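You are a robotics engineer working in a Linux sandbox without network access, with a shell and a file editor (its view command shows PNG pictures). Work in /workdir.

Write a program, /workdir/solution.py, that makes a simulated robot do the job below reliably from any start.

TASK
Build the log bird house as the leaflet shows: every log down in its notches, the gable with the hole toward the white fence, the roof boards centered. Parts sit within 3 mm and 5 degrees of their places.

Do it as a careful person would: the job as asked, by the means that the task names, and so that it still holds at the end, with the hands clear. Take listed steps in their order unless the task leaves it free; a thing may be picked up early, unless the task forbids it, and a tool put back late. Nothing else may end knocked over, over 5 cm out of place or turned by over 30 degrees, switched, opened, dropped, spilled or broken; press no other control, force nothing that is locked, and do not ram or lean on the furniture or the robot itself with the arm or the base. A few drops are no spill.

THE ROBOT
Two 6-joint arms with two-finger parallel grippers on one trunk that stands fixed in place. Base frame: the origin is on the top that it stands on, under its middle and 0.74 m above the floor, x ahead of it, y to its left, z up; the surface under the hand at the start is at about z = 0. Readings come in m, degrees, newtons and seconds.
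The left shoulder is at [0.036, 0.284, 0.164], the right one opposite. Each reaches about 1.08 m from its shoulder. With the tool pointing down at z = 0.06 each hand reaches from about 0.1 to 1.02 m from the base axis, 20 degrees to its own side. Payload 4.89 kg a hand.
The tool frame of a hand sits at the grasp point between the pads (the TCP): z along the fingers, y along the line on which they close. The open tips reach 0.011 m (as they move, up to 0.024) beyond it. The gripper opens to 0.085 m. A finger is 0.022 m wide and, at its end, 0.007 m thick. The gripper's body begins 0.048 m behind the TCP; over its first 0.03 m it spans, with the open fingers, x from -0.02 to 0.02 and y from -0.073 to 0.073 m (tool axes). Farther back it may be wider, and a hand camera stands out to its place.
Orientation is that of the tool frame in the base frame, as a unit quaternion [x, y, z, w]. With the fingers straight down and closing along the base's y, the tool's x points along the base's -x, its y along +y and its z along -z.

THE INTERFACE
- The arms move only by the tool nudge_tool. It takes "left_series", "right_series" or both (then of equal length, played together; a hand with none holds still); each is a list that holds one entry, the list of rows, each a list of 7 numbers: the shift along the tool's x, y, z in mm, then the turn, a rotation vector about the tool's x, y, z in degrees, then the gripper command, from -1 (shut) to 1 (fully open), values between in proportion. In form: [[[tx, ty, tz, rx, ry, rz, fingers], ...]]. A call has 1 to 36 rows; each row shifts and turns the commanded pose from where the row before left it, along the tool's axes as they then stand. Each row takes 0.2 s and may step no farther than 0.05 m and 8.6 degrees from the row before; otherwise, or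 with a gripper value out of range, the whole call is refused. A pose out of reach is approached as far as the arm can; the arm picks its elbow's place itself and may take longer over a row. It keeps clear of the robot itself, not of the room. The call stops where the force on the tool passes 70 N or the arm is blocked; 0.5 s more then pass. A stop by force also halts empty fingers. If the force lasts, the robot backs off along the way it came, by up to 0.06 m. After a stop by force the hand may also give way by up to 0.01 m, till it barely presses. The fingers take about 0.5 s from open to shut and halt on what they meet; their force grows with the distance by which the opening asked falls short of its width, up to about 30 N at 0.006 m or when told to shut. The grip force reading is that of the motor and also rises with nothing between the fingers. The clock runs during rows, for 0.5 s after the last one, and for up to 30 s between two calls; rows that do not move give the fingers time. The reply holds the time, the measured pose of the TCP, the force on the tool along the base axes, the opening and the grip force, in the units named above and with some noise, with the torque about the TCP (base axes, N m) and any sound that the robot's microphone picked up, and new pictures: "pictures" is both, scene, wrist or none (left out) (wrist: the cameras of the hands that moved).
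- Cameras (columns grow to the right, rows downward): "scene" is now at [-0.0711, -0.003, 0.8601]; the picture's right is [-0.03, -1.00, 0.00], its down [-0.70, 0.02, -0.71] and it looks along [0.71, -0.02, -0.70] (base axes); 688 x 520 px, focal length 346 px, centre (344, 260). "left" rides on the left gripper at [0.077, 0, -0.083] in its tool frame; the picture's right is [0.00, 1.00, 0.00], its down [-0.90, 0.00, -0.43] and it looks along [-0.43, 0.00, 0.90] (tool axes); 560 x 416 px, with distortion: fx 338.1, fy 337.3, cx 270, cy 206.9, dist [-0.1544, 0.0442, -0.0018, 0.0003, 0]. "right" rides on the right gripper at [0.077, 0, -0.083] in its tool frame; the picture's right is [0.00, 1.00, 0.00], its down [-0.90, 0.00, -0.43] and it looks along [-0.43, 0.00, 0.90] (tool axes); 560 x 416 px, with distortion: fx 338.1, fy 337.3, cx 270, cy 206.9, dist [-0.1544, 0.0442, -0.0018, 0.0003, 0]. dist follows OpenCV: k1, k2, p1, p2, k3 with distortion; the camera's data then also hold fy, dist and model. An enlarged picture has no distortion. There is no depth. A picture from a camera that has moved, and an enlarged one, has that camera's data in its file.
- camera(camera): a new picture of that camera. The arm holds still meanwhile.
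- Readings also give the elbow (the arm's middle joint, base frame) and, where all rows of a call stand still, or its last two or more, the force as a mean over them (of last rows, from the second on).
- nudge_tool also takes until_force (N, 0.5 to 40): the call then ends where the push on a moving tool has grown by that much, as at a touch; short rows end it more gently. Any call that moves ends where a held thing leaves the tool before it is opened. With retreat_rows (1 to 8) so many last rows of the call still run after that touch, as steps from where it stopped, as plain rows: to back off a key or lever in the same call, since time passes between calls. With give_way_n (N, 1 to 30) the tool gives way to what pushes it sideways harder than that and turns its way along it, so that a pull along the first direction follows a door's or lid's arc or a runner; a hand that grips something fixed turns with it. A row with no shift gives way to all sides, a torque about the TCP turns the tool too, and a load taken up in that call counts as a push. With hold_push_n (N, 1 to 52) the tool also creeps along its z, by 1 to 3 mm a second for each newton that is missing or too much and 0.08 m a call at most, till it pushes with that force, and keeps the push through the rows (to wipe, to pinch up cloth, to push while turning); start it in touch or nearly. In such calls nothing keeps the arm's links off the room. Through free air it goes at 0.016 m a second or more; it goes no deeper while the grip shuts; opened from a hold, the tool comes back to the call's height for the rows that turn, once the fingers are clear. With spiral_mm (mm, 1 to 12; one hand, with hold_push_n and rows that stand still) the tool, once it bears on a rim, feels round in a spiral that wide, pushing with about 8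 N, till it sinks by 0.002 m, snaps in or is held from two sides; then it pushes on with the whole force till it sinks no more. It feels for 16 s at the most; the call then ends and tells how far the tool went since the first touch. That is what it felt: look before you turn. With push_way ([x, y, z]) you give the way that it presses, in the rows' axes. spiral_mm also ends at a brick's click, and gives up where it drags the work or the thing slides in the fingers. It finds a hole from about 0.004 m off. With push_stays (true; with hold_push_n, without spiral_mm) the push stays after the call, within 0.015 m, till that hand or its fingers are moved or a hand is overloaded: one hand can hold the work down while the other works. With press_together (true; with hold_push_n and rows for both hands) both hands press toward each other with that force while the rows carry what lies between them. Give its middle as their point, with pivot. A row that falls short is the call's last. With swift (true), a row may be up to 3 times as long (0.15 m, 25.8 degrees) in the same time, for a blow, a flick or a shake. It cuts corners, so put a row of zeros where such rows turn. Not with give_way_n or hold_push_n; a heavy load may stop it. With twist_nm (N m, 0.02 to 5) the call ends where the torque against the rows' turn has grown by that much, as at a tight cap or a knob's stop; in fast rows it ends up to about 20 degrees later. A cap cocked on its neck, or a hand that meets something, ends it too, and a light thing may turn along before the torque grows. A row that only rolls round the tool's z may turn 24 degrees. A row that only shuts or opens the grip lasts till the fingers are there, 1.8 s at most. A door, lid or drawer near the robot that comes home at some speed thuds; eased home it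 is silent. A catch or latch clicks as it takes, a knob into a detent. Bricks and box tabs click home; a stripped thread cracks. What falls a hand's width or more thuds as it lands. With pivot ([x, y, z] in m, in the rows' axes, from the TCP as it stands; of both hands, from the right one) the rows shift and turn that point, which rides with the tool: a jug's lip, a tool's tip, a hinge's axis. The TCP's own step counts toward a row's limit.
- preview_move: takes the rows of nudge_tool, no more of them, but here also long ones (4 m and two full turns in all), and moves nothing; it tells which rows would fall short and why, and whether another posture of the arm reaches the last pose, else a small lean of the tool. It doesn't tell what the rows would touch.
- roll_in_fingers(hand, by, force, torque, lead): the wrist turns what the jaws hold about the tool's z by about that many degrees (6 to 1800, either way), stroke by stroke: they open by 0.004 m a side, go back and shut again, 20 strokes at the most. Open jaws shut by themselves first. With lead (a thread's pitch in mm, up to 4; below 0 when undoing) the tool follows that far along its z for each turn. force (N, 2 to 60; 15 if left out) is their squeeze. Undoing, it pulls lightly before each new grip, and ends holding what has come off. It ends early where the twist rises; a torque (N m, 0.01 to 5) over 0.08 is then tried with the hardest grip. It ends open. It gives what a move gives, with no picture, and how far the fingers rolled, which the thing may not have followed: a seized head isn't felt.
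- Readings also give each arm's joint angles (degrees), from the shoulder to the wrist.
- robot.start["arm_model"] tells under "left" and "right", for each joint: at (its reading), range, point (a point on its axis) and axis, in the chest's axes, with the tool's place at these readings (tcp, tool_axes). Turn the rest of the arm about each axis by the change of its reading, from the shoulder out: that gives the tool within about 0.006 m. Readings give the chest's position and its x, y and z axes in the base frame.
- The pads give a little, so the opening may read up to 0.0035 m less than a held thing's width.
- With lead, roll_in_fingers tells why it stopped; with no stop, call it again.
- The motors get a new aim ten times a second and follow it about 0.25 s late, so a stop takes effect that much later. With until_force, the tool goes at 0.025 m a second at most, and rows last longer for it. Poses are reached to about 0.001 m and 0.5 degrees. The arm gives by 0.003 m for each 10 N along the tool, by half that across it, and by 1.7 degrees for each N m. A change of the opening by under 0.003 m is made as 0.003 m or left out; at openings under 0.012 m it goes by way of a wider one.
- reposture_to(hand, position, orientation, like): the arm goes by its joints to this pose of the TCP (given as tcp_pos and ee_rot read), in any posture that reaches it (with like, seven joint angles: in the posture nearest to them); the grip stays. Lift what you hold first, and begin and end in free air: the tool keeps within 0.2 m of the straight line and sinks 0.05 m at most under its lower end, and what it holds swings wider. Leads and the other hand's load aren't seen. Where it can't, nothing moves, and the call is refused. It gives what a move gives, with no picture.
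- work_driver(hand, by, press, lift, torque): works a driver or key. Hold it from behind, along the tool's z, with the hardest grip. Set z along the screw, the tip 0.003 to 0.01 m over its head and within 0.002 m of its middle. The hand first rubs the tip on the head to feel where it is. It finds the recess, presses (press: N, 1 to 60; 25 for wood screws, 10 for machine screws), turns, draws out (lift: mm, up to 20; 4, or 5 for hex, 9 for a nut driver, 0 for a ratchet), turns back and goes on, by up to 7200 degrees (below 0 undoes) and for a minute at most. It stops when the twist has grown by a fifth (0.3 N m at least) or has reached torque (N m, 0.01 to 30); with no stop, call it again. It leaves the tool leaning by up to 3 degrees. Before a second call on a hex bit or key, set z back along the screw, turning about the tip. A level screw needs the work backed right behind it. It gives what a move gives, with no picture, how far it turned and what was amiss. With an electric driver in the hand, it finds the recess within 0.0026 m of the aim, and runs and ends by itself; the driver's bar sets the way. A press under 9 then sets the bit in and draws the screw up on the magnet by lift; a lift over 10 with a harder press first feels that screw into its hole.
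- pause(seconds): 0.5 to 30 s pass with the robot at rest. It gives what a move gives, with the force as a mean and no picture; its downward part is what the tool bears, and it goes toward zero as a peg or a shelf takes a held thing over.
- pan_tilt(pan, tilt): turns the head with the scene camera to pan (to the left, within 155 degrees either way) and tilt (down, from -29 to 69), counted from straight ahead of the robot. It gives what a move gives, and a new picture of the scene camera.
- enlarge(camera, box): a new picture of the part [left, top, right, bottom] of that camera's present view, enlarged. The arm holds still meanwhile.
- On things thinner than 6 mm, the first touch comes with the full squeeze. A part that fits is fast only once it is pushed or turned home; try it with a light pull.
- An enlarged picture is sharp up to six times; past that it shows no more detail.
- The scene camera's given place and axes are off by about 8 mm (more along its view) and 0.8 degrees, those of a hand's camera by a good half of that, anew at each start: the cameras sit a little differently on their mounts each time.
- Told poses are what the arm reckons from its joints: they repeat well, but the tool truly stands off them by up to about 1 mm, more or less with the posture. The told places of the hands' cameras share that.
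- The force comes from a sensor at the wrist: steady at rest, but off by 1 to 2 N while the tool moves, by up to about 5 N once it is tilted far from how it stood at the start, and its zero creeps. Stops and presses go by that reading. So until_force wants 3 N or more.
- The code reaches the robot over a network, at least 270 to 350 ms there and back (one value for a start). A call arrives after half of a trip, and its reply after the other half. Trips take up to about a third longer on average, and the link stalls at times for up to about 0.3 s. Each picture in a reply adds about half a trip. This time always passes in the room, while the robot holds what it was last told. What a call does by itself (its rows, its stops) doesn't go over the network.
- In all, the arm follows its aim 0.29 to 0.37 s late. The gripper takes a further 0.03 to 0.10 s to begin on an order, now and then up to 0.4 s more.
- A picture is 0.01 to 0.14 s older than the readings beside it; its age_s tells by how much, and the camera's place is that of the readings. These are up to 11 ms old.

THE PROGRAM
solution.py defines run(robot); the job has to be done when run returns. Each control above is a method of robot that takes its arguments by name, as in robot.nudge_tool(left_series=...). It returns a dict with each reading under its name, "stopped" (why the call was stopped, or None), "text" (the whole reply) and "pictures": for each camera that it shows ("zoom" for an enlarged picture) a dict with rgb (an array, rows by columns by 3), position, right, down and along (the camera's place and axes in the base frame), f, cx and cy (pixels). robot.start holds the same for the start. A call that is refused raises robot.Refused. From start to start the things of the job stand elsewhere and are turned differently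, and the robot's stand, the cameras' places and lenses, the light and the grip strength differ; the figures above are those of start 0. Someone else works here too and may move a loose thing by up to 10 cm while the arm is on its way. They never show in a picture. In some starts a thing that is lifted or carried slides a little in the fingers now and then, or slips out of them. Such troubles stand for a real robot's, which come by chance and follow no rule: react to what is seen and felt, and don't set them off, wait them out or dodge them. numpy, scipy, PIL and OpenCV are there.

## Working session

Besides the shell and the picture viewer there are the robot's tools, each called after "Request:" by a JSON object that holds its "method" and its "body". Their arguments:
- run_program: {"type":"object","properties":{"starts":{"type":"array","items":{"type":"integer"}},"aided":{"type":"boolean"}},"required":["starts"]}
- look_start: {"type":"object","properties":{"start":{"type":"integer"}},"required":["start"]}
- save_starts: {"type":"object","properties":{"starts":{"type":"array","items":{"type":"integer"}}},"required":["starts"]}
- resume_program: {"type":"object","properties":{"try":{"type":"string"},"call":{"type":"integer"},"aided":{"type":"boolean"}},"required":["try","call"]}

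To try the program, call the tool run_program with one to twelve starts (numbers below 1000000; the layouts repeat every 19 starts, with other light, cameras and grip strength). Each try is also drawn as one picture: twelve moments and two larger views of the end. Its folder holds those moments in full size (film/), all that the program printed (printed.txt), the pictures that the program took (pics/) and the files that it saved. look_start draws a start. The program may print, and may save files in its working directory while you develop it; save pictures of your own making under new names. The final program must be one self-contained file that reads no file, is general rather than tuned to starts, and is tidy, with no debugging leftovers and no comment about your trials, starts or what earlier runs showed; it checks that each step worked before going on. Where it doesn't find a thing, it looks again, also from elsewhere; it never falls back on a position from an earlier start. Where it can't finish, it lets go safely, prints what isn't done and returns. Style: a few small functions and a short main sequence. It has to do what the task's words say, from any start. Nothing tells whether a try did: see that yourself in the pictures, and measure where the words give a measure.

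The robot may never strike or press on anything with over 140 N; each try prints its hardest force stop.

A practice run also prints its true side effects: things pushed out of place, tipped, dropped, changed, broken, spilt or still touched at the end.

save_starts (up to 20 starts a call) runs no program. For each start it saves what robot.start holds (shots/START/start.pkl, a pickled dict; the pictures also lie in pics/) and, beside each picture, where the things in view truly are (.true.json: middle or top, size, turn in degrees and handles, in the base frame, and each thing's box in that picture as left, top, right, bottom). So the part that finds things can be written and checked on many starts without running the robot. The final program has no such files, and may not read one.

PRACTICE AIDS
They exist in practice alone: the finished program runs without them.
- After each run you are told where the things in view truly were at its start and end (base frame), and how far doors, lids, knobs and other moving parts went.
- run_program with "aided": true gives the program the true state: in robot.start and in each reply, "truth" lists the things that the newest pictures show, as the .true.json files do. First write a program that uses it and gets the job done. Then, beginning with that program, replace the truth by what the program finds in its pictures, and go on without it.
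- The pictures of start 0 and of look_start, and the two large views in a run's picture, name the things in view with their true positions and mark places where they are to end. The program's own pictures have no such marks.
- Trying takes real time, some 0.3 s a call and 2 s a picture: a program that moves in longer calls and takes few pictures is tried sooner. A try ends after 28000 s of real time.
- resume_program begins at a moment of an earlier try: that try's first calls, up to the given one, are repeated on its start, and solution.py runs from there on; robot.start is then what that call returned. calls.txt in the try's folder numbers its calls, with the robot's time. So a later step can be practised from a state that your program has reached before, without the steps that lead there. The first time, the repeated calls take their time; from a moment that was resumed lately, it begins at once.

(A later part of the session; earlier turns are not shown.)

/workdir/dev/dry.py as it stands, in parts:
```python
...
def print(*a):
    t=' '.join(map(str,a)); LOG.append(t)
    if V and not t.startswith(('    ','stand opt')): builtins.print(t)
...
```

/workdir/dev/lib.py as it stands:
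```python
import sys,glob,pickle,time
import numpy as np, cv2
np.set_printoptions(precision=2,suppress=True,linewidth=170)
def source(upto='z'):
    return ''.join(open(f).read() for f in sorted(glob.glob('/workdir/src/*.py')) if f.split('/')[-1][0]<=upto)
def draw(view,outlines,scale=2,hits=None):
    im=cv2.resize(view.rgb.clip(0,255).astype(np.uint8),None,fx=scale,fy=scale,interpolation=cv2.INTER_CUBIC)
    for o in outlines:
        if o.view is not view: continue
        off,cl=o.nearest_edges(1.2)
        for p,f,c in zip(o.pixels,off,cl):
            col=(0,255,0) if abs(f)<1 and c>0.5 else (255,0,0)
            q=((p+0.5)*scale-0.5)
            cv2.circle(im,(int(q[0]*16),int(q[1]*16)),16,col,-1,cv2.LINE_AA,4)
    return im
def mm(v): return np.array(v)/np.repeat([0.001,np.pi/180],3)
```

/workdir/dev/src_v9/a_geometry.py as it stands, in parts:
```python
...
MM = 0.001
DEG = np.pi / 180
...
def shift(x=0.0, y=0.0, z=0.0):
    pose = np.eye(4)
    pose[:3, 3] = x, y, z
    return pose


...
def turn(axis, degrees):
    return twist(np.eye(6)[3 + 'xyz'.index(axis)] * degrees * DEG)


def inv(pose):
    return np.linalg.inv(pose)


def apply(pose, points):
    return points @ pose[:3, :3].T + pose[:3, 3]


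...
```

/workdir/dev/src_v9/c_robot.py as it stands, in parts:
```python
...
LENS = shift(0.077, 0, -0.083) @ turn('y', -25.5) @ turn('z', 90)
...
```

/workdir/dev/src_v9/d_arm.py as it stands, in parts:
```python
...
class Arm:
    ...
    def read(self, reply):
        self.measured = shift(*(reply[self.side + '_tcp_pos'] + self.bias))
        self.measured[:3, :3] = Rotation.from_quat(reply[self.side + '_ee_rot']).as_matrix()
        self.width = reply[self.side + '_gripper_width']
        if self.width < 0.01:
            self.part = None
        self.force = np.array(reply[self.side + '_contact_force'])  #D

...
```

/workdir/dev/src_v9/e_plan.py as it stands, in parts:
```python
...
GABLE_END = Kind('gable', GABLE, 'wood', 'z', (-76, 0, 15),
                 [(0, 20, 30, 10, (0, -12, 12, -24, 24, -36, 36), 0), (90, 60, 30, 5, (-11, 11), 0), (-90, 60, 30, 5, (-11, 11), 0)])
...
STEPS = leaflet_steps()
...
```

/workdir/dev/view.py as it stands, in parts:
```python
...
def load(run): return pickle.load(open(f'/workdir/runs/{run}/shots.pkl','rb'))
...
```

Request:
{"method": "run_program", "body": {"starts": [3800,3801,3802,3803,3804,3805,3807,3809,3811,3813,3815,3817], "aided": true}}

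```text
start 3800: the program ran to its end; ended at 1516 s after 568 calls; force stops 0; side effects: none; picture: runs/026_start3800/film.png
truly, at the start (base frame, m): bird house floor middle [0.824, 0.031, 0.022], turned 93.0 degrees; short log middle [0.71, -0.106, 0.011], turned 174.0 degrees; short log middle [0.721, -0.192, 0.011], turned -159.0 degrees; short log middle [0.738, -0.331, 0.011], turned 7.0 degrees; short log middle [0.719, -0.272, 0.011], turned 171.0 degrees; short log middle [0.685, -0.479, 0.011], turned 5.0 degrees; short log middle [0.687, -0.407, 0.011], turned 159.0 degrees; long log middle [0.907, -0.117, 0.011], turned 178.0 degrees; long log middle [0.926, -0.173, 0.011], turned 173.0 degrees; long log middle [0.919, -0.219, 0.011], turned -180.0 degrees; long log middle [0.918, -0.266, 0.011], turned -179.0 degrees; long log middle [0.921, -0.469, 0.011], turned -152.0 degrees; long log middle [0.929, -0.344, 0.011], turned 25.0 degrees; long log middle [0.835, 0.163, 0.011], turned -176.0 degrees; entrance gable middle [0.73, 0.285, 0.03], turned 102.0 degrees; plain gable middle [0.654, 0.206, 0.03], turned 79.0 degrees
truly, at the end (base frame, m): bird house floor middle [0.824, 0.031, 0.022], turned 93.0 degrees; short log middle [0.747, 0.027, 0.033], turned -87.0 degrees; short log middle [0.747, 0.027, 0.055], turned -87.0 degrees; short log middle [0.747, 0.028, 0.077], turned 92.0 degrees; short log middle [0.867, 0.033, 0.077], turned 92.0 degrees; short log middle [0.867, 0.033, 0.033], turned -87.0 degrees; short log middle [0.867, 0.033, 0.055], turned 93.0 degrees; long log middle [0.807, 0.031, 0.146], turned -177.0 degrees; entrance gable middle [0.867, 0.033, 0.118], turned -87.0 degrees; plain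 gable middle [0.747, 0.028, 0.118], turned 93.0 degrees; green roof board middle [0.804, 0.092, 0.116], turned 93.0 degrees; green roof board middle [0.808, -0.001, 0.139], turned 93.0 degrees; green roof board middle [0.804, 0.062, 0.139], turned 93.0 degrees; green roof board middle [0.81, -0.031, 0.116], turned 93.0 degrees
Looking again: the right hand missed its part.
The bird house is built.

start 3801: the program ran to its end; ended at 1303 s after 496 calls; force stops 0; side effects: none; picture: runs/026_start3801/film.png
truly, at the start (base frame, m): bird house floor middle [0.877, 0.027, 0.022], turned 87.0 degrees; short log middle [0.663, -0.102, 0.011], turned 175.0 degrees; short log middle [0.697, -0.175, 0.011], turned 169.0 degrees; short log middle [0.676, -0.377, 0.011], turned 7.0 degrees; short log middle [0.714, -0.273, 0.011], turned 180.0 degrees; short log middle [0.69, -0.229, 0.011], turned 1.0 degrees; short log middle [0.641, -0.486, 0.011], turned -7.0 degrees; long log middle [0.933, -0.106, 0.011], turned 178.0 degrees; long log middle [0.917, -0.155, 0.011], turned 176.0 degrees; long log middle [0.907, -0.222, 0.011], turned -179.0 degrees; long log middle [0.798, -0.317, 0.011], turned -179.0 degrees; long log middle [0.93, -0.479, 0.011], turned 152.0 degrees; long log middle [0.887, -0.364, 0.011], turned -174.0 degrees; long log middle [0.835, 0.167, 0.011], turned -171.0 degrees; entrance gable middle [0.613, 0.112, 0.03], turned -87.0 degrees; plain gable middle [0.675, 0.25, 0.03], turned -97.0 degrees
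truly, at the end (base frame, m): bird house floor middle [0.877, 0.027, 0.022], turned 87.0 degrees; short log middle [0.8, 0.03, 0.055], turned -93.0 degrees; short log middle [0.919, 0.025, 0.055], turned -93.0 degrees; short log middle [0.92, 0.024, 0.077], turned 87.0 degrees; short log middle [0.8, 0.03, 0.077], turned 87.0 degrees; short log middle [0.92, 0.025, 0.033], turned -93.0 degrees; long log middle [0.86, 0.027, 0.146], turned 176.0 degrees; long log middle [0.862, 0.072, 0.066], turned -3.0 degrees; long log middle [0.862, 0.073, 0.044], turned 177.0 degrees; entrance gable middle [0.92, 0.024, 0.118], turned -93.0 degrees; plain gable middle [0.8, 0.031, 0.118], turned -93.0 degrees; green roof board middle [0.855, -0.034, 0.116], turned 87.0 degrees; green roof board middle [0.856, -0.004, 0.139], turned 87.0 degrees; green roof board middle [0.861, 0.059, 0.139], turned 87.0 degrees; green roof board middle [0.863, 0.089, 0.116], turned -93.0 degrees
The bird house is built.

start 3802: the program ran to its end; ended at 1620 s after 576 calls; force stops 0; side effects: none; picture: runs/026_start3802/film.png
truly, at the start (base frame, m): bird house floor middle [0.839, 0.034, 0.022], turned -95.0 degrees; short log middle [0.719, -0.097, 0.011], turned -175.0 degrees; short log middle [0.711, -0.176, 0.011], turned -178.0 degrees; short log middle [0.652, -0.255, 0.011], turned 159.0 degrees; short log middle [0.649, 0.013, 0.011], turned 76.0 degrees; short log middle [0.643, -0.34, 0.011], turned -174.0 degrees; short log middle [0.621, -0.459, 0.011], turned -153.0 degrees; long log middle [0.919, -0.108, 0.011], turned 177.0 degrees; long log middle [0.913, -0.177, 0.011], turned 179.0 degrees; long log middle [0.899, -0.238, 0.011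], turned 173.0 degrees; long log middle [0.868, -0.465, 0.011], turned -177.0 degrees; long log middle [0.921, -0.313, 0.011], turned -173.0 degrees; long log middle [0.931, -0.368, 0.011], turned 179.0 degrees; long log middle [0.905, 0.162, 0.011], turned -179.0 degrees; entrance gable middle [0.738, 0.444, 0.03], turned 70.0 degrees; plain gable middle [0.679, 0.192, 0.03], turned 85.0 degrees
truly, at the end (base frame, m): bird house floor middle [0.839, 0.034, 0.022], turned -95.0 degrees; short log middle [0.797, 0.038, 0.077], turned 85.0 degrees; short log middle [0.917, 0.027, 0.077], turned 85.0 degrees; short log middle [0.917, 0.027, 0.055], turned -95.0 degrees; short log middle [0.797, 0.038, 0.033], turned -95.0 degrees; short log middle [0.797, 0.037, 0.055], turned 85.0 degrees; short log middle [0.916, 0.027, 0.033], turned 85.0 degrees; long log middle [0.858, 0.032, 0.146], turned 175.0 degrees; long log middle [0.861, 0.077, 0.044], turned 175.0 degrees; entrance gable middle [0.798, 0.037, 0.118], turned -95.0 degrees; plain gable middle [0.917, 0.027, 0.118], turned 85.0 degrees; green roof board middle [0.853, 0.001, 0.139], turned 85.0 degrees; green roof board middle [0.863, 0.094, 0.116], turned 85.0 degrees; green roof board middle [0.861, 0.064, 0.139], turned 85.0 degrees; green roof board middle [0.852, -0.029, 0.116], turned 85.0 degrees
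Looking again: the right hand missed its part.
Looking again: the part slipped out of the right hand.
The bird house is built.

start 3803: the program ran to its end; ended at 1930 s after 645 calls; force stops 0; side effects: none; picture: runs/026_start3803/film.png
truly, at the start (base frame, m): bird house floor middle [0.837, 0.049, 0.022], turned 92.0 degrees; short log middle [0.636, -0.12, 0.011], turned 62.0 degrees; short log middle [0.633, 0.042, 0.011], turned 50.0 degrees; short log middle [0.645, -0.233, 0.011], turned 178.0 degrees; short log middle [0.696, -0.284, 0.011], turned 175.0 degrees; short log middle [0.684, -0.354, 0.011], turned -5.0 degrees; short log middle [0.588, -0.427, 0.011], turned -23.0 degrees; long log middle [0.874, -0.126, 0.011], turned -2.0 degrees; long log middle [0.836, -0.17, 0.011], turned 179.0 degrees; long log middle [0.912, -0.226, 0.011], turned -178.0 degrees; long log middle [0.923, -0.281, 0.011], turned -176.0 degrees; long log middle [0.905, -0.33, 0.011], turned -180.0 degrees; long log middle [0.883, -0.448, 0.011], turned -123.0 degrees; long log middle [0.865, 0.289, 0.011], turned 6.0 degrees; entrance gable middle [0.609, 0.264, 0.03], turned 95.0 degrees; plain gable middle [0.681, 0.277, 0.03], turned 73.0 degrees
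truly, at the end (base frame, m): bird house floor middle [0.837, 0.049, 0.022], turned 92.0 degrees; short log middle [0.759, 0.047, 0.033], turned 92.0 degrees; short log middle [0.879, 0.05, 0.033], turned -88.0 degrees; short log middle [0.879, 0.05, 0.055], turned 92.0 degrees; short log middle [0.88, 0.051, 0.077], turned 92.0 degrees; short log middle [0.759, 0.046, 0.077], turned 92.0 degrees; short log middle [0.759, 0.046, 0.055], turned -88.0 degrees; long log middle [0.82, 0.048, 0.146], turned 2.0 degrees; entrance gable middle [0.88, 0.05, 0.118], turned 92.0 degrees; plain gable middle [0.76, 0.046, 0.118], turned 92.0 degrees; green roof board middle [0.82, -0.014, 0.116], turned 92.0 degrees; green roof board middle [0.817, 0.11, 0.116], turned -88.0 degrees; green roof board middle [0.818, 0.016, 0.139], turned 92.0 degrees; green roof board middle [0.818, 0.08, 0.139], turned 92.0 degrees
Looking again: the roof board is not where it was.
Looking again: the roof board is not where it was.
Looking again: the right arm did not get through (stopped in row 6 (right hand): the held thing left the tool; the commanded pose is now the measured one).
Looking again: the short log is not where it was.
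The bird house is built.

start 3804: the program ran to its end; ended at 1330 s after 502 calls; force stops 0; side effects: none; picture: runs/026_start3804/film.png
truly, at the start (base frame, m): bird house floor middle [0.854, -0.03, 0.022], turned 89.0 degrees; short log middle [0.703, -0.153, 0.011], turned 180.0 degrees; short log middle [0.689, -0.2, 0.011], turned 175.0 degrees; short log middle [0.689, -0.262, 0.011], turned 0.0 degrees; short log middle [0.656, -0.333, 0.011], turned 6.0 degrees; short log middle [0.873, -0.554, 0.011], turned -166.0 degrees; short log middle [0.684, -0.533, 0.011], turned 99.0 degrees; long log middle [0.913, -0.168, 0.011], turned -178.0 degrees; long log middle [0.906, -0.223, 0.011], turned 178.0 degrees; long log middle [0.895, -0.272, 0.011], turned -174.0 degrees; long log middle [0.892, -0.327, 0.011], turned -175.0 degrees; long log middle [0.863, -0.387, 0.011], turned 177.0 degrees; long log middle [0.902, -0.468, 0.011], turned -171.0 degrees; long log middle [0.663, -0.025, 0.011], turned 118.0 degrees; entrance gable middle [0.769, 0.199, 0.03], turned 85.0 degrees; plain gable middle [0.688, 0.168, 0.03], turned -115.0 degrees
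truly, at the end (base frame, m): bird house floor middle [0.854, -0.03, 0.022], turned 89.0 degrees; short log middle [0.777, -0.029, 0.033], turned 89.0 degrees; short log middle [0.777, -0.028, 0.055], turned -91.0 degrees; short log middle [0.897, -0.031, 0.033], turned -92.0 degrees; short log middle [0.897, -0.032, 0.055], turned -91.0 degrees; short log middle [0.897, -0.032, 0.077], turned -91.0 degrees; short log middle [0.777, -0.029, 0.077], turned -91.0 degrees; long log middle [0.838, 0.015, 0.044], turned -2.0 degrees; long log middle [0.836, -0.075, 0.066], turned 179.0 degrees; long log middle [0.837, 0.015, 0.088], turned -1.0 degrees; long log middle [0.838, 0.015, 0.066], turned -1.0 degrees; long log middle [0.836, -0.075, 0.088], turned 179.0 degrees; long log middle [0.836, -0.03, 0.146], turned 179.0 degrees; long log middle [0.836, -0.075, 0.044], turned 178.0 degrees; entrance gable middle [0.896, -0.031, 0.118], turned 89.0 degrees; plain gable middle [0.777, -0.029, 0.118], turned 89.0 degrees
The bird house is built.

start 3805: the program ran to its end; ended at 1476 s after 542 calls; force stops 0; side effects: none; picture: runs/026_start3805/film.png
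truly, at the start (base frame, m): bird house floor middle [0.833, 0.03, 0.022], turned 90.0 degrees; short log middle [0.63, 0.196, 0.011], turned -79.0 degrees; short log middle [0.647, -0.04, 0.011], turned -57.0 degrees; short log middle [0.654, -0.198, 0.011], turned -115.0 degrees; short log middle [0.664, -0.478, 0.011], turned -174.0 degrees; short log middle [0.71, -0.337, 0.011], turned 177.0 degrees; short log middle [0.715, -0.38, 0.011], turned 179.0 degrees; long log middle [0.83, -0.171, 0.011], turned -178.0 degrees; long log middle [0.993, -0.065, 0.011], turned -102.0 degrees; long log middle [0.923, -0.227, 0.011], turned 178.0 degrees; long log middle [0.898, -0.3, 0.011], turned 178.0 degrees; long log middle [0.825, -0.48, 0.011], turned 131.0 degrees; long log middle [0.966, -0.445, 0.011], turned 65.0 degrees; long log middle [0.914, 0.17, 0.011], turned 177.0 degrees; entrance gable middle [0.757, 0.256, 0.03], turned 73.0 degrees; plain gable middle [0.693, 0.258, 0.03], turned 87.0 degrees
truly, at the end (base frame, m): bird house floor middle [0.833, 0.03, 0.022], turned 90.0 degrees; short log middle [0.875, 0.03, 0.055], turned -90.0 degrees; short log middle [0.755, 0.03, 0.033], turned -90.0 degrees; short log middle [0.875, 0.03, 0.033], turned -90.0 degrees; short log middle [0.756, 0.03, 0.055], turned -90.0 degrees; short log middle [0.755, 0.03, 0.077], turned -90.0 degrees; short log middle [0.876, 0.03, 0.077], turned 90.0 degrees; long log middle [0.816, 0.03, 0.146], turned 180.0 degrees; entrance gable middle [0.876, 0.03, 0.118], turned 90.0 degrees; plain gable middle [0.756, 0.029, 0.118], turned 90.0 degrees; green roof board middle [0.815, 0.062, 0.139], turned 90.0 degrees; green roof board middle [0.816, -0.002, 0.139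], turned 90.0 degrees; green roof board middle [0.816, 0.091, 0.116], turned 90.0 degrees; green roof board middle [0.817, -0.032, 0.116], turned -90.0 degrees
Looking again: the part slipped out of the right hand.
The bird house is built.

start 3807: the program ran to its end; ended at 1422 s after 520 calls; force stops 0; side effects: none; picture: runs/026_start3807/film.png
truly, at the start (base frame, m): bird house floor middle [0.804, 0.044, 0.022], turned 90.0 degrees; short log middle [0.489, -0.241, 0.011], turned 22.0 degrees; short log middle [0.682, -0.142, 0.011], turned 160.0 degrees; short log middle [0.677, -0.245, 0.011], turned 163.0 degrees; short log middle [0.691, -0.502, 0.011], turned 29.0 degrees; short log middle [0.919, -0.507, 0.011], turned 153.0 degrees; short log middle [0.676, -0.35, 0.011], turned -145.0 degrees; long log middle [0.901, -0.086, 0.011], turned 177.0 degrees; long log middle [0.911, -0.149, 0.011], turned -174.0 degrees; long log middle [0.912, -0.215, 0.011], turned 175.0 degrees; long log middle [0.894, -0.279, 0.011], turned 175.0 degrees; long log middle [0.902, -0.335, 0.011], turned 177.0 degrees; long log middle [0.926, -0.389, 0.011], turned -171.0 degrees; long log middle [0.903, 0.169, 0.011], turned 177.0 degrees; entrance gable middle [0.707, 0.305, 0.03], turned -107.0 degrees; plain gable middle [0.616, 0.228, 0.03], turned -101.0 degrees
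truly, at the end (base frame, m): bird house floor middle [0.804, 0.044, 0.022], turned 90.0 degrees; short log middle [0.847, 0.044, 0.055], turned 90.0 degrees; short log middle [0.847, 0.044, 0.033], turned 90.0 degrees; short log middle [0.727, 0.044, 0.033], turned 90.0 degrees; short log middle [0.727, 0.043, 0.077], turned 90.0 degrees; short log middle [0.847, 0.044, 0.077], turned -90.0 degrees; short log middle [0.727, 0.044, 0.055], turned -90.0 degrees; long log middle [0.787, 0.044, 0.146], turned 180.0 degrees; entrance gable middle [0.847, 0.043, 0.118], turned -90.0 degrees; plain gable middle [0.727, 0.044, 0.118], turned -90.0 degrees; green roof board middle [0.788, -0.018, 0.116], turned -90.0 degrees; green roof board middle [0.787, 0.105, 0.116], turned 90.0 degrees; green roof board middle [0.786, 0.012, 0.139], turned 90.0 degrees; green roof board middle [0.787, 0.075, 0.139], turned 90.0 degrees
Looking again: the part slipped out of the left hand.
The bird house is built.

start 3809: the program ran to its end; ended at 1286 s after 501 calls; force stops 0; side effects: none; picture: runs/026_start3809/film.png
truly, at the start (base frame, m): bird house floor middle [0.87, -0.022, 0.022], turned 85.0 degrees; short log middle [0.674, -0.178, 0.011], turned -178.0 degrees; short log middle [0.732, -0.224, 0.011], turned -175.0 degrees; short log middle [0.694, -0.271, 0.011], turned 178.0 degrees; short log middle [0.496, -0.356, 0.011], turned 62.0 degrees; short log middle [0.636, -0.379, 0.011], turned -168.0 degrees; short log middle [0.813, -0.517, 0.011], turned -29.0 degrees; long log middle [0.896, -0.167, 0.011], turned -174.0 degrees; long log middle [0.916, -0.226, 0.011], turned 177.0 degrees; long log middle [0.917, -0.268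, 0.011], turned 179.0 degrees; long log middle [0.848, -0.327, 0.011], turned 172.0 degrees; long log middle [0.91, -0.377, 0.011], turned -179.0 degrees; long log middle [0.929, -0.537, 0.011], turned -80.0 degrees; long log middle [0.826, 0.118, 0.011], turned 170.0 degrees; entrance gable middle [0.685, 0.017, 0.03], turned 72.0 degrees; plain gable middle [0.615, 0.165, 0.03], turned -91.0 degrees
truly, at the end (base frame, m): bird house floor middle [0.87, -0.022, 0.022], turned 85.0 degrees; short log middle [0.913, -0.025, 0.055], turned 85.0 degrees; short log middle [0.793, -0.016, 0.033], turned -95.0 degrees; short log middle [0.794, -0.015, 0.077], turned -94.0 degrees; short log middle [0.913, -0.025, 0.077], turned -95.0 degrees; short log middle [0.913, -0.025, 0.033], turned -95.0 degrees; short log middle [0.794, -0.016, 0.055], turned 85.0 degrees; long log middle [0.85, -0.065, 0.044], turned 175.0 degrees; long log middle [0.854, -0.02, 0.146], turned 175.0 degrees; long log middle [0.85, -0.065, 0.088], turned 175.0 degrees; long log middle [0.85, -0.065, 0.066], turned 175.0 degrees; long log middle [0.857, 0.025, 0.088], turned -5.0 degrees; long log middle [0.857, 0.025, 0.066], turned -5.0 degrees; long log middle [0.857, 0.024, 0.044], turned 175.0 degrees; entrance gable middle [0.914, -0.025, 0.118], turned 85.0 degrees; plain gable middle [0.794, -0.015, 0.118], turned 85.0 degrees
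The bird house is built.

start 3811: the program ran to its end; ended at 1511 s after 558 calls; force stops 0; side effects: none; picture: runs/026_start3811/film.png
truly, at the start (base frame, m): bird house floor middle [0.827, -0.093, 0.022], turned 92.0 degrees; short log middle [0.688, -0.215, 0.011], turned -177.0 degrees; short log middle [0.732, -0.28, 0.011], turned -179.0 degrees; short log middle [0.645, -0.056, 0.011], turned 81.0 degrees; short log middle [0.651, -0.354, 0.011], turned 167.0 degrees; short log middle [0.774, -0.547, 0.011], turned -67.0 degrees; short log middle [0.572, -0.538, 0.011], turned 168.0 degrees; long log middle [0.929, -0.222, 0.011], turned -175.0 degrees; long log middle [0.925, -0.269, 0.011], turned 179.0 degrees; long log middle [0.879, -0.326, 0.011], turned 179.0 degrees; long log middle [0.911, -0.385, 0.011], turned -179.0 degrees; long log middle [0.91, -0.427, 0.011], turned -179.0 degrees; long log middle [0.919, -0.57, 0.011], turned -145.0 degrees; long log middle [0.907, 0.131, 0.011], turned 4.0 degrees; entrance gable middle [0.767, 0.171, 0.03], turned 89.0 degrees; plain gable middle [0.631, 0.127, 0.03], turned 122.0 degrees
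truly, at the end (base frame, m): bird house floor middle [0.827, -0.093, 0.022], turned 92.0 degrees; short log middle [0.87, -0.092, 0.033], turned 91.0 degrees; short log middle [0.75, -0.095, 0.033], turned -89.0 degrees; short log middle [0.75, -0.096, 0.055], turned -88.0 degrees; short log middle [0.87, -0.093, 0.055], turned 91.0 degrees; short log middle [0.75, -0.095, 0.077], turned -88.0 degrees; long log middle [0.809, -0.049, 0.044], turned -178.0 degrees; long log middle [0.811, -0.139, 0.044], turned -179.0 degrees; long log middle [0.808, -0.049, 0.088], turned -178.0 degrees; long log middle [0.808, -0.049, 0.066], turned -178.0 degrees; long log middle [0.811, -0.139, 0.066], turned -178.0 degrees; long log middle [0.812, -0.138, 0.088], turned -178.0 degrees; long log middle [0.81, -0.094, 0.146], turned 2.0 degrees; entrance gable middle [0.87, -0.092, 0.118], turned 92.0 degrees; plain gable middle [0.75, -0.096, 0.118], turned -87.0 degrees; green roof board middle [0.807, -0.032, 0.116], turned 92.0 degrees
The bird house is built.

start 3813: the program ran to its end; ended at 1271 s after 479 calls; force stops 0; side effects: none; picture: runs/026_start3813/film.png
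truly, at the start (base frame, m): bird house floor middle [0.825, 0.013, 0.022], turned 92.0 degrees; short log middle [0.702, -0.119, 0.011], turned 178.0 degrees; short log middle [0.727, -0.303, 0.011], turned 25.0 degrees; short log middle [0.715, -0.221, 0.011], turned 179.0 degrees; short log middle [0.843, -0.45, 0.011], turned -19.0 degrees; short log middle [0.57, -0.271, 0.011], turned -104.0 degrees; short log middle [0.561, -0.401, 0.011], turned 178.0 degrees; long log middle [0.921, -0.12, 0.011], turned 174.0 degrees; long log middle [0.912, -0.167, 0.011], turned 179.0 degrees; long log middle [0.899, -0.223, 0.011], turned 176.0 degrees; long log middle [0.908, -0.281, 0.011], turned 179.0 degrees; long log middle [0.927, -0.33, 0.011], turned -180.0 degrees; long log middle [0.868, -0.378, 0.011], turned -178.0 degrees; long log middle [0.658, 0.033, 0.011], turned -94.0 degrees; entrance gable middle [0.637, 0.322, 0.03], turned -81.0 degrees; plain gable middle [0.896, 0.235, 0.03], turned 1.0 degrees
truly, at the end (base frame, m): bird house floor middle [0.825, 0.013, 0.022], turned 92.0 degrees; short log middle [0.747, 0.01, 0.033], turned -88.0 degrees; short log middle [0.868, 0.014, 0.055], turned -88.0 degrees; short log middle [0.867, 0.014, 0.033], turned 92.0 degrees; short log middle [0.748, 0.011, 0.077], turned 92.0 degrees; short log middle [0.747, 0.011, 0.055], turned -88.0 degrees; short log middle [0.867, 0.014, 0.077], turned 92.0 degrees; long log middle [0.807, 0.013, 0.146], turned -178.0 degrees; entrance gable middle [0.867, 0.014, 0.118], turned -88.0 degrees; plain gable middle [0.747, 0.011, 0.118], turned -88.0 degrees; green roof board middle [0.809, -0.049, 0.116], turned 92.0 degrees; green roof board middle [0.806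, 0.044, 0.139], turned 92.0 degrees; green roof board middle [0.808, -0.019, 0.139], turned 92.0 degrees; green roof board middle [0.806, 0.074, 0.116], turned 92.0 degrees
The bird house is built.

start 3815: the program ran to its end; ended at 1593 s after 552 calls; force stops 0; side effects: none; picture: runs/026_start3815/film.png
truly, at the start (base frame, m): bird house floor middle [0.863, 0.027, 0.022], turned 84.0 degrees; short log middle [0.7, -0.112, 0.011], turned -172.0 degrees; short log middle [0.706, -0.16, 0.011], turned -177.0 degrees; short log middle [0.659, -0.219, 0.011], turned 2.0 degrees; short log middle [0.715, -0.27, 0.011], turned -177.0 degrees; short log middle [0.666, -0.327, 0.011], turned 173.0 degrees; short log middle [0.678, -0.405, 0.011], turned 177.0 degrees; long log middle [0.903, -0.12, 0.011], turned -176.0 degrees; long log middle [0.91, -0.168, 0.011], turned 179.0 degrees; long log middle [0.904, -0.249, 0.011], turned -8.0 degrees; long log middle [0.863, -0.457, 0.011], turned 13.0 degrees; long log middle [0.915, -0.318, 0.011], turned -171.0 degrees; long log middle [0.909, -0.388, 0.011], turned 173.0 degrees; long log middle [0.924, 0.173, 0.011], turned -177.0 degrees; entrance gable middle [0.655, 0.402, 0.03], turned 169.0 degrees; plain gable middle [0.74, 0.248, 0.03], turned 111.0 degrees
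truly, at the end (base frame, m): bird house floor middle [0.863, 0.027, 0.022], turned 84.0 degrees; short log middle [0.786, 0.036, 0.077], turned 84.0 degrees; short log middle [0.905, 0.023, 0.055], turned 84.0 degrees; short log middle [0.906, 0.024, 0.077], turned 84.0 degrees; short log middle [0.905, 0.023, 0.033], turned 84.0 degrees; long log middle [0.85, 0.074, 0.044], turned 174.0 degrees; long log middle [0.85, 0.074, 0.066], turned -6.0 degrees; long log middle [0.845, 0.03, 0.146], turned 174.0 degrees; entrance gable middle [0.905, 0.024, 0.118], turned -96.0 degrees; plain gable middle [0.786, 0.036, 0.118], turned -96.0 degrees; green roof board middle [0.837, -0.032, 0.116], turned 84.0 degrees; green roof board middle [0.851, 0.091, 0.116], turned 84.0 degrees; green roof board middle [0.847, 0.062, 0.139], turned 84.0 degrees; green roof board middle [0.842, -0.002, 0.139], turned 84.0 degrees
The bird house is built.

start 3817: the program ran to its end; ended at 1612 s after 594 calls; force stops 0; side effects: none; picture: runs/026_start3817/film.png
truly, at the start (base frame, m): bird house floor middle [0.833, 0.03, 0.022], turned 90.0 degrees; short log middle [0.69, -0.109, 0.011], turned 173.0 degrees; short log middle [0.676, -0.164, 0.011], turned -179.0 degrees; short log middle [0.711, -0.211, 0.011], turned -172.0 degrees; short log middle [0.608, -0.286, 0.011], turned -22.0 degrees; short log middle [0.776, -0.493, 0.011], turned -145.0 degrees; short log middle [0.602, -0.413, 0.011], turned 52.0 degrees; long log middle [0.929, -0.114, 0.011], turned -178.0 degrees; long log middle [0.929, -0.164, 0.011], turned -180.0 degrees; long log middle [0.933, -0.224, 0.011], turned -177.0 degrees; long log middle [0.881, -0.272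, 0.011], turned 175.0 degrees; long log middle [0.908, -0.336, 0.011], turned 177.0 degrees; long log middle [0.895, -0.381, 0.011], turned 179.0 degrees; long log middle [0.868, 0.164, 0.011], turned -171.0 degrees; entrance gable middle [0.747, 0.374, 0.03], turned -160.0 degrees; plain gable middle [0.632, 0.139, 0.03], turned 61.0 degrees
truly, at the end (base frame, m): bird house floor middle [0.833, 0.03, 0.022], turned 90.0 degrees; short log middle [0.875, 0.03, 0.033], turned -90.0 degrees; short log middle [0.876, 0.029, 0.055], turned 90.0 degrees; short log middle [0.756, 0.03, 0.055], turned -90.0 degrees; short log middle [0.876, 0.03, 0.077], turned -90.0 degrees; short log middle [0.755, 0.03, 0.033], turned 90.0 degrees; short log middle [0.756, 0.03, 0.077], turned 90.0 degrees; long log middle [0.816, 0.03, 0.146], turned -179.0 degrees; entrance gable middle [0.876, 0.03, 0.118], turned -89.0 degrees; plain gable middle [0.756, 0.029, 0.118], turned 91.0 degrees; green roof board middle [0.815, 0.092, 0.116], turned 90.0 degrees; green roof board middle [0.815, -0.002, 0.139], turned 90.0 degrees; green roof board middle [0.814, -0.032, 0.116], turned -90.0 degrees; green roof board middle [0.815, 0.062, 0.139], turned 90.0 degrees
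Looking again: the part slipped out of the right hand.
Looking again: the part slipped out of the right hand.
Looking again: the left arm did not get through (stopped in row 16 (left hand): the held thing left the tool; the commanded pose is now the measured one).
The bird house is built.
```

```bash
cd /workdir; cp -r src dev/src_v10; grep -c leant runs/026_*/out.txt | tr '\n' ' '; grep -c "down stopped" runs/026_*/out.txt | cut -d: -f2 | tr '\n' ' '
cat > dev/acc.py <<'E'
# true offsets of all parts from their places (floor frame, +x away from the robot), from an aided run's log
import sys; sys.path.insert(0,'/workdir/dev')
from lib import *
exec(source('e'))
import pickle,glob
np.set_printoptions(precision=1,suppress=True,linewidth=190)
def log(run):
    f=open(f'/workdir/runs/{run}/log.pkl','rb'); L=[]
    while True:
        try: L.append(pickle.load(f))
        except EOFError: return L
places=[p for s in STEPS for p in s]; rows=[]
for run in sys.argv[1:]:
    L=log(run); P=pickle.load(open(f'/workdir/runs/{run}/puts.pkl','rb'))
    things=[t for _,_,r in L[P[-1]['last']:] for t in r.get('truth') or []]
    fl=[t for t in things if t['name']=='bird house floor'][-1]
    fine=np.mean([np.arctan2(p['floor'][1,0],p['floor'][0,0])/DEG-(fl['yaw']-90) for p in P[:4]]); fine=(fine+180)%360-180
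    floor=shift(*fl['centre'][:2])@turn('z',fl['yaw']-90+np.clip(fine,-.5,.5))@shift(-0.0175); sg=np.sign(floor[0,0]); row=[]
    for p in places:
        c=apply(floor@p.pose,np.array([0,0,0.0305 if p.kind is GABLE_END else 0]))
        d=[np.array(t['centre'])-c for t in things if p.kind.name.split()[-1] in t['name'] and np.linalg.norm(np.array(t['centre'])-c)<0.008]
        row.append(d[-1]@floor[:3,:3]*(sg,sg,1)/MM if d else [np.nan]*3)
    row=np.array(row); rows.append(row); print(run[9:],'x',row[:,0],' worst %.1f'%np.nanmax(np.linalg.norm(row,axis=1)))
rows=np.array(rows)
for k,n in enumerate('xyz'): print(n,'mean',np.nanmean(rows[...,k],0)); print(n,'sd  ',np.nanstd(rows[...,k],0))
E
python3 dev/acc.py $(ls -d runs/026_* | xargs -n1 basename)
```

```text
runs/026_start3800/out.txt:0 runs/026_start3801/out.txt:0 runs/026_start3802/out.txt:0 runs/026_start3803/out.txt:0 runs/026_start3804/out.txt:0 runs/026_start3805/out.txt:0 runs/026_start3807/out.txt:0 runs/026_start3809/out.txt:0 runs/026_start3811/out.txt:0 runs/026_start3813/out.txt:0 runs/026_start3815/out.txt:0 runs/026_start3817/out.txt:0 2 3 3 0 1 4 0 0 1 1 3 2 3800 x [ 0.5  0.4 -0.3  0.2  0.5  0.4  0.7  0.3  0.5  0.4  0.7  0.2  0.5  0.4  0.5  0.4  0.5 -0.1 -0.9]  worst 1.1
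3801 x [ 0.5 -0.6  0.2  0.8 -0.5  0.4  0.2 -0.2  0.6  0.4  0.2 -0.2  0.6  0.4  0.5 -1.4  0.3 -1.9 -0.1]  worst 2.0
3802 x [ 0.3 -0.2  0.6  0.6  0.4  0.8  0.6  0.6  0.3  0.8  1.6  1.6  1.4  0.8  1.6  1.   1.1  1.7 -0.6]  worst 1.8
3803 x [-0.5 -0.5 -0.3 -0.8 -0.5 -0.6 -0.3 -0.8  0.5 -0.6 -0.3  0.2  0.5  0.4  0.5 -1.3 -0.8 -2.4 -0.6]  worst 2.6
3804 x [ 0.5  0.5  0.5  0.5  0.5  0.5  0.5  0.5  0.5  0.5 -0.5  0.5 -0.5  0.5 -0.5 -1.1  0.1 -1.8 -0.2]  worst 2.0
3805 x [-0.5 -0.5 -0.4 -0.6 -0.5  0.5  0.6  0.4  0.5 -0.5  0.6  0.4  0.5  0.5  0.5  1.4  0.6  0.5 -0.5]  worst 1.5
3807 x [ 0.5  0.5  0.4  0.6  0.5  0.5  0.4  0.6  0.5  0.5  0.4  0.6  0.5  0.5  0.5  1.6  0.4 -0.5  0.5]  worst 1.6
3809 x [0.6 0.3 0.6 1.2 0.6 1.3 0.6 1.2 0.6 1.2 0.6 1.2 1.6 1.2 1.4 1.6 0.1 1.1 0.7]  worst 1.9
3811 x [ 0.5  0.5  0.7  0.2  0.5  0.4 -0.3  0.2  0.5  0.5 -0.3  1.3  0.5  0.4  0.5  0.8 -0.8  0.6 -0.6]  worst 1.3
3813 x [-0.5 -0.6 -0.2  0.2  0.5 -0.5  0.8  0.3 -0.5  0.5 -0.3  0.3 -0.5 -0.5 -0.5 -0.2  0.2 -0.4 -0.6]  worst 1.0
3815 x [-0.3  0.1 -0.2 -0.1 -0.3 -0.  -0.2 -0.2  0.6 -0.  -0.3 -0.2 -0.4 -0.  -0.7 -2.4 -0.9 -0.5 -1.9]  worst 2.5
3817 x [-0.5 -0.5  0.4  0.6  0.5  0.5  0.4  0.6  0.5  0.5  0.4  0.6  0.5  0.5  0.5 -1.4 -0.6 -0.4 -0.6]  worst 1.4
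x mean [ 0.1 -0.1  0.2  0.3  0.2  0.4  0.3  0.3  0.4  0.4  0.2  0.5  0.4  0.4  0.4 -0.1  0.  -0.3 -0.5]
x sd   [0.5 0.4 0.4 0.5 0.5 0.5 0.4 0.5 0.3 0.5 0.6 0.5 0.6 0.4 0.7 1.3 0.6 1.2 0.6]
y mean [ 0.1 -0.2 -0.  -0.1 -0.3 -0.2 -0.1  0.1  0.1 -0.1 -0.   0.2 -0.1 -0.2  0.  -0.1 -0.  -0.1  0.1]
y sd   [0.2 0.3 0.3 0.3 0.5 0.6 0.5 0.5 0.6 0.7 0.6 0.4 0.6 0.7 0.6 0.6 0.5 0.5 0.6]
z mean [ 0.   0.   0.   0.   0.   0.   0.   0.   0.   0.   0.   0.  -0.5 -0.5  0.  -0.1 -0.1 -0.5 -0.5]
z sd   [0. 0. 0. 0. 0. 0. 0. 0. 0. 0. 0. 0. 0. 0. 0. 0. 0. 0. 0.]
```

```bash
cd /workdir; cat > dev/acc2.py <<'E'
exec(open('/workdir/dev/acc.py').read().split('for run in sys.argv')[0])
import re
for run in sys.argv[1:]:
    L=log(run); P=pickle.load(open(f'/workdir/runs/{run}/puts.pkl','rb'))
    things=[t for _,_,r in L[P[-1]['last']:] for t in r.get('truth') or []]
    fl=[t for t in things if t['name']=='bird house floor'][-1]
    floor=shift(*fl['centre'][:2])@turn('z',fl['yaw']-90)@shift(-0.0175); sg=np.sign(floor[0,0])
    T=open(f'/workdir/runs/{run}/out.txt').read().split('  put ')[1:]; takes=re.findall(r'  take \w+ .*\] (\S+) lean.*\n(?:    match \S+ \[\s*(\S+))?',open(f'/workdir/runs/{run}/out.txt').read())
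    h0=[]
    for p,t in zip(P,T):
        t=re.split(r'\n[a-zA-Z]',t)[0]
        H=np.array([[float(x) for x in m.split()] for m in re.findall(r'house \S+ \[(.*?)\]',t)])
        if not len(H): continue
        hx=[(inv(floor)@np.r_[h[:2]*MM,0,1])[0]/MM*sg for h in H]
        if 'board' not in p['name']: h0.append(np.mean(hx)); continue
        c=apply(floor@p['pose'],np.zeros(3))
        d=[np.array(x['centre'])-c for x in things if 'board' in x['name'] and np.linalg.norm(np.array(x['centre'])-c)<0.008]
        e=(d[-1]@floor[:3,:3])[0]*sg/MM
        tool=floor@p['pose']@p['flip']@inv(p['hold']); cam=(tool@LENS)[:3,3]-c
        seat=re.findall(r'seated (\S+) \[\s*(\S+)',t)
        G=inv(p['hold'])
        print(run[9:],p['name'][:5],'%+d'%np.sign(c[1]-floor[1,3]),p['side'][0],'err %+.1f'%e,'house',np.array(hx[-2:]),'(logs %.1f)'%np.mean(h0),'cam',(cam/MM).round(),'s %.0f tilt %.0f'%(G[0,3]/MM,np.degrees(np.arcsin(-G[0,2]))),'seat',seat[:1],'jam',t.count('down stopped'))
E
python3 dev/acc2.py $(ls -d runs/026_* | xargs -n1 basename)
```

```text
3800 lower +1 l err +0.7 house [-0.6 -0.5] (logs -0.1) cam [-122.   51.   74.] s -32 tilt -8 seat [('0.97', '-0.35')] jam 0
3800 lower -1 l err +0.3 house [-0.6 -0.4] (logs -0.1) cam [ -3. -85. 109.] s 17 tilt 38 seat [('0.97', '-0.52')] jam 0
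3800 upper +1 l err -0.9 house [-0.9 -0.1] (logs -0.1) cam [-90.  60.  83.] s -10 tilt -0 seat [('0.91', '0.75')] jam 0
3800 upper -1 l err -0.2 house [-0.5 -0.3] (logs -0.1) cam [-124.  -48.   53.] s -22 tilt -25 seat [('0.97', '-0.49')] jam 0
3801 lower +1 l err +0.3 house [-0.4 -0.1] (logs -0.2) cam [ 27.  80. 104.] s 12 tilt 25 seat [('0.95', '0.53')] jam 0
3801 lower -1 l err -1.3 house [-0.4 -0.2] (logs -0.2) cam [-150.  -22.   38.] s -38 tilt -35 seat [('0.84', '-1.')] jam 0
3801 upper +1 l err -0.2 house [-0.3 -0.2] (logs -0.2) cam [-130.   58.   66.] s -36 tilt -16 seat [('0.72', '0.27')] jam 0
3801 upper -1 l err -1.8 house [-0.1 -0.2] (logs -0.2) cam [-148.  -33.   54.] s -42 tilt -25 seat [('0.71', '-1.07')] jam 0
3802 lower +1 l err +1.2 house [0.7 1.2] (logs 0.4) cam [-104.   67.   75.] s -21 tilt -8 seat [('0.97', '-0.31')] jam 0
3802 lower -1 r err +0.9 house [0.4 0.4] (logs 0.4) cam [ 47. -81.  98.] s -3 tilt 16 seat [('0.97', '-0.35')] jam 0
3802 upper +1 l err +1.8 house [1.4 1.3] (logs 0.4) cam [-80.  72.  83.] s -9 tilt -0 seat [('0.94', '-0.11')] jam 0
3802 upper -1 l err -0.7 house [0.4 0.5] (logs 0.4) cam [-140.  -30.   53.] s -32 tilt -25 seat [('0.80', '-0.8')] jam 0
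3803 lower +1 l err -0.4 house [-0.7 -0.6] (logs -0.7) cam [-90.  62.  83.] s -11 tilt 0 seat [('0.96', '0.45')] jam 0
3803 lower -1 l err -1.7 house [-0.5 -0.7] (logs -0.7) cam [-145.  -46.   53.] s -41 tilt -25 seat [('0.90', '-0.23')] jam 0
3803 upper +1 l err -0.4 house [-0.7 -0.8] (logs -0.7) cam [-89.  62.  83.] s -10 tilt 0 seat [('0.80', '-0.06')] jam 0
3803 upper -1 l err -2.6 house [-0.3 -0.2] (logs -0.7) cam [-163.  -57.   66.] s -68 tilt -16 seat [('0.72', '-1.32')] jam 0
3804 lower -1 r err -1.4 house [-0.5 -0.3] (logs -0.0) cam [-89. -63.  82.] s -10 tilt 0 seat [('0.86', '-0.63')] jam 0
3804 lower +1 l err +0.4 house [0.3 0.2] (logs -0.0) cam [-86.  66.  83.] s -11 tilt -0 seat [('0.96', '0.26')] jam 0
3804 upper +1 l err -0.1 house [-0.1 -0.2] (logs -0.0) cam [-86.  66.  84.] s -11 tilt 0 seat [('0.80', '-0.17')] jam 0
3804 upper -1 l err -1.9 house [0.8 0.8] (logs -0.0) cam [-159.  -28.   38.] s -48 tilt -35 seat [('0.62', '-0.8')] jam 0
3805 lower +1 l err +0.5 house [-1.  -0.7] (logs -0.5) cam [-88.  65.  83.] s -11 tilt -0 seat [('0.86', '0.21')] jam 0
3805 lower -1 l err +1.5 house [-0.2 -0.3] (logs -0.5) cam [-15. -85. 109.] s 27 tilt 37 seat [('0.80', '0.43')] jam 0
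3805 upper +1 l err -0.5 house [-1.3 -1.1] (logs -0.5) cam [-88.  65.  84.] s -11 tilt -0 seat [('0.71', '0.34')] jam 0
3805 upper -1 l err +0.5 house [0.1 0.3] (logs -0.5) cam [-128.  -43.   54.] s -23 tilt -25 seat [('0.65', '-0.54')] jam 0
3807 lower +1 l err +0.5 house [-0.   0.1] (logs 0.9) cam [-120.   58.   74.] s -32 tilt -8 seat [('0.96', '0.3')] jam 0
3807 lower -1 r err +1.5 house [1.4 1.5] (logs 0.9) cam [-87. -66.  83.] s -9 tilt -0 seat [('0.89', '1.')] jam 0
3807 upper +1 l err +0.5 house [-0.1 -0. ] (logs 0.9) cam [-87.  64.  83.] s -10 tilt 0 seat [('0.91', '0.03')] jam 0
3807 upper -1 l err -0.5 house [0.6 0.9] (logs 0.9) cam [-112.  -51.   65.] s -15 tilt -16 seat [('0.85', '-1.31')] jam 0
3809 lower +1 l err -0.0 house [0.2 0.3] (logs 0.7) cam [-114.   68.   74.] s -32 tilt -8 seat [('0.97', '0.72')] jam 0
3809 lower -1 r err +1.7 house [0.5 0.8] (logs 0.7) cam [-92. -57.  82.] s -10 tilt 0 seat [('0.97', '0.49')] jam 0
3809 upper +1 l err +0.6 house [-0.4  1.2] (logs 0.7) cam [-81.  72.  83.] s -10 tilt 0 seat [('0.91', '0.36')] jam 0
3809 upper -1 r err +1.2 house [0.4 0.5] (logs 0.7) cam [-93. -56.  82.] s -10 tilt -0 seat [('0.85', '0.38')] jam 0
3811 lower +1 l err -0.4 house [0.2 0.1] (logs 0.1) cam [-90.  61.  82.] s -10 tilt -0 seat [('0.97', '0.45')] jam 0
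3811 lower -1 l err +0.3 house [-0.6 -0.7] (logs 0.1) cam [-88. -85. 105.] s 83 tilt 47 seat [('0.97', '-0.21')] jam 0
3811 upper +1 l err -0.4 house [-0. -0.] (logs 0.1) cam [-90.  61.  83.] s -10 tilt -0 seat [('0.83', '1.19')] jam 0
3811 upper -1 r err +0.4 house [-0.2 -0.3] (logs 0.1) cam [-84. -67.  82.] s -9 tilt 0 seat [('0.86', '0.3')] jam 0
3813 lower -1 l err -0.7 house [-0.6 -0.7] (logs 0.0) cam [ -7. -83. 107.] s 26 tilt 35 seat [('0.96', '-0.31')] jam 0
3813 lower +1 l err +0.6 house [-0.1 -0.3] (logs 0.0) cam [-113.   54.   74.] s -23 tilt -8 seat [('0.98', '0.03')] jam 0
3813 upper +1 l err -0.4 house [-0.1 -0.3] (logs 0.0) cam [-135.   45.   65.] s -37 tilt -16 seat [('0.93', '0.14')] jam 0
3813 upper -1 l err -0.6 house [-0.4 -0.7] (logs 0.0) cam [  1. -84. 107.] s 17 tilt 35 seat [('0.92', '2.95')] jam 0
3815 lower +1 l err -1.1 house [-0.7 -0.5] (logs -0.5) cam [-128.   65.   65.] s -37 tilt -16 seat [('0.76', '0.77')] jam 0
3815 lower -1 l err -2.2 house [-0.9 -1. ] (logs -0.5) cam [-151.  -26.   54.] s -43 tilt -25 seat [('0.81', '-1.41')] jam 0
3815 upper +1 l err -2.1 house [-1.9 -2. ] (logs -0.5) cam [-80.  74.  83.] s -11 tilt 0 seat [('0.71', '0.33')] jam 0
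3815 upper -1 l err -0.4 house [-0.5 -0.6] (logs -0.5) cam [ 15. -84. 104.] s 11 tilt 25 seat [('0.92', '-0.56')] jam 0
3817 lower +1 l err -0.5 house [0. 0.] (logs 0.1) cam [-120.   58.   75.] s -32 tilt -8 seat [('0.94', '0.03')] jam 0
3817 lower -1 r err -1.5 house [0.6 0.5] (logs 0.1) cam [-62. -83. 107.] s 77 tilt 35 seat [('0.97', '-2.05')] jam 0
3817 upper +1 l err -0.5 house [-0.1 -0.4] (logs 0.1) cam [-87.  65.  83.] s -10 tilt 0 seat [('0.85', '0.62')] jam 0
3817 upper -1 l err -0.5 house [-0.3  2.2] (logs 0.1) cam [-126.  -41.   53.] s -21 tilt -25 seat [('0.76', '-1.22')] jam 0
```

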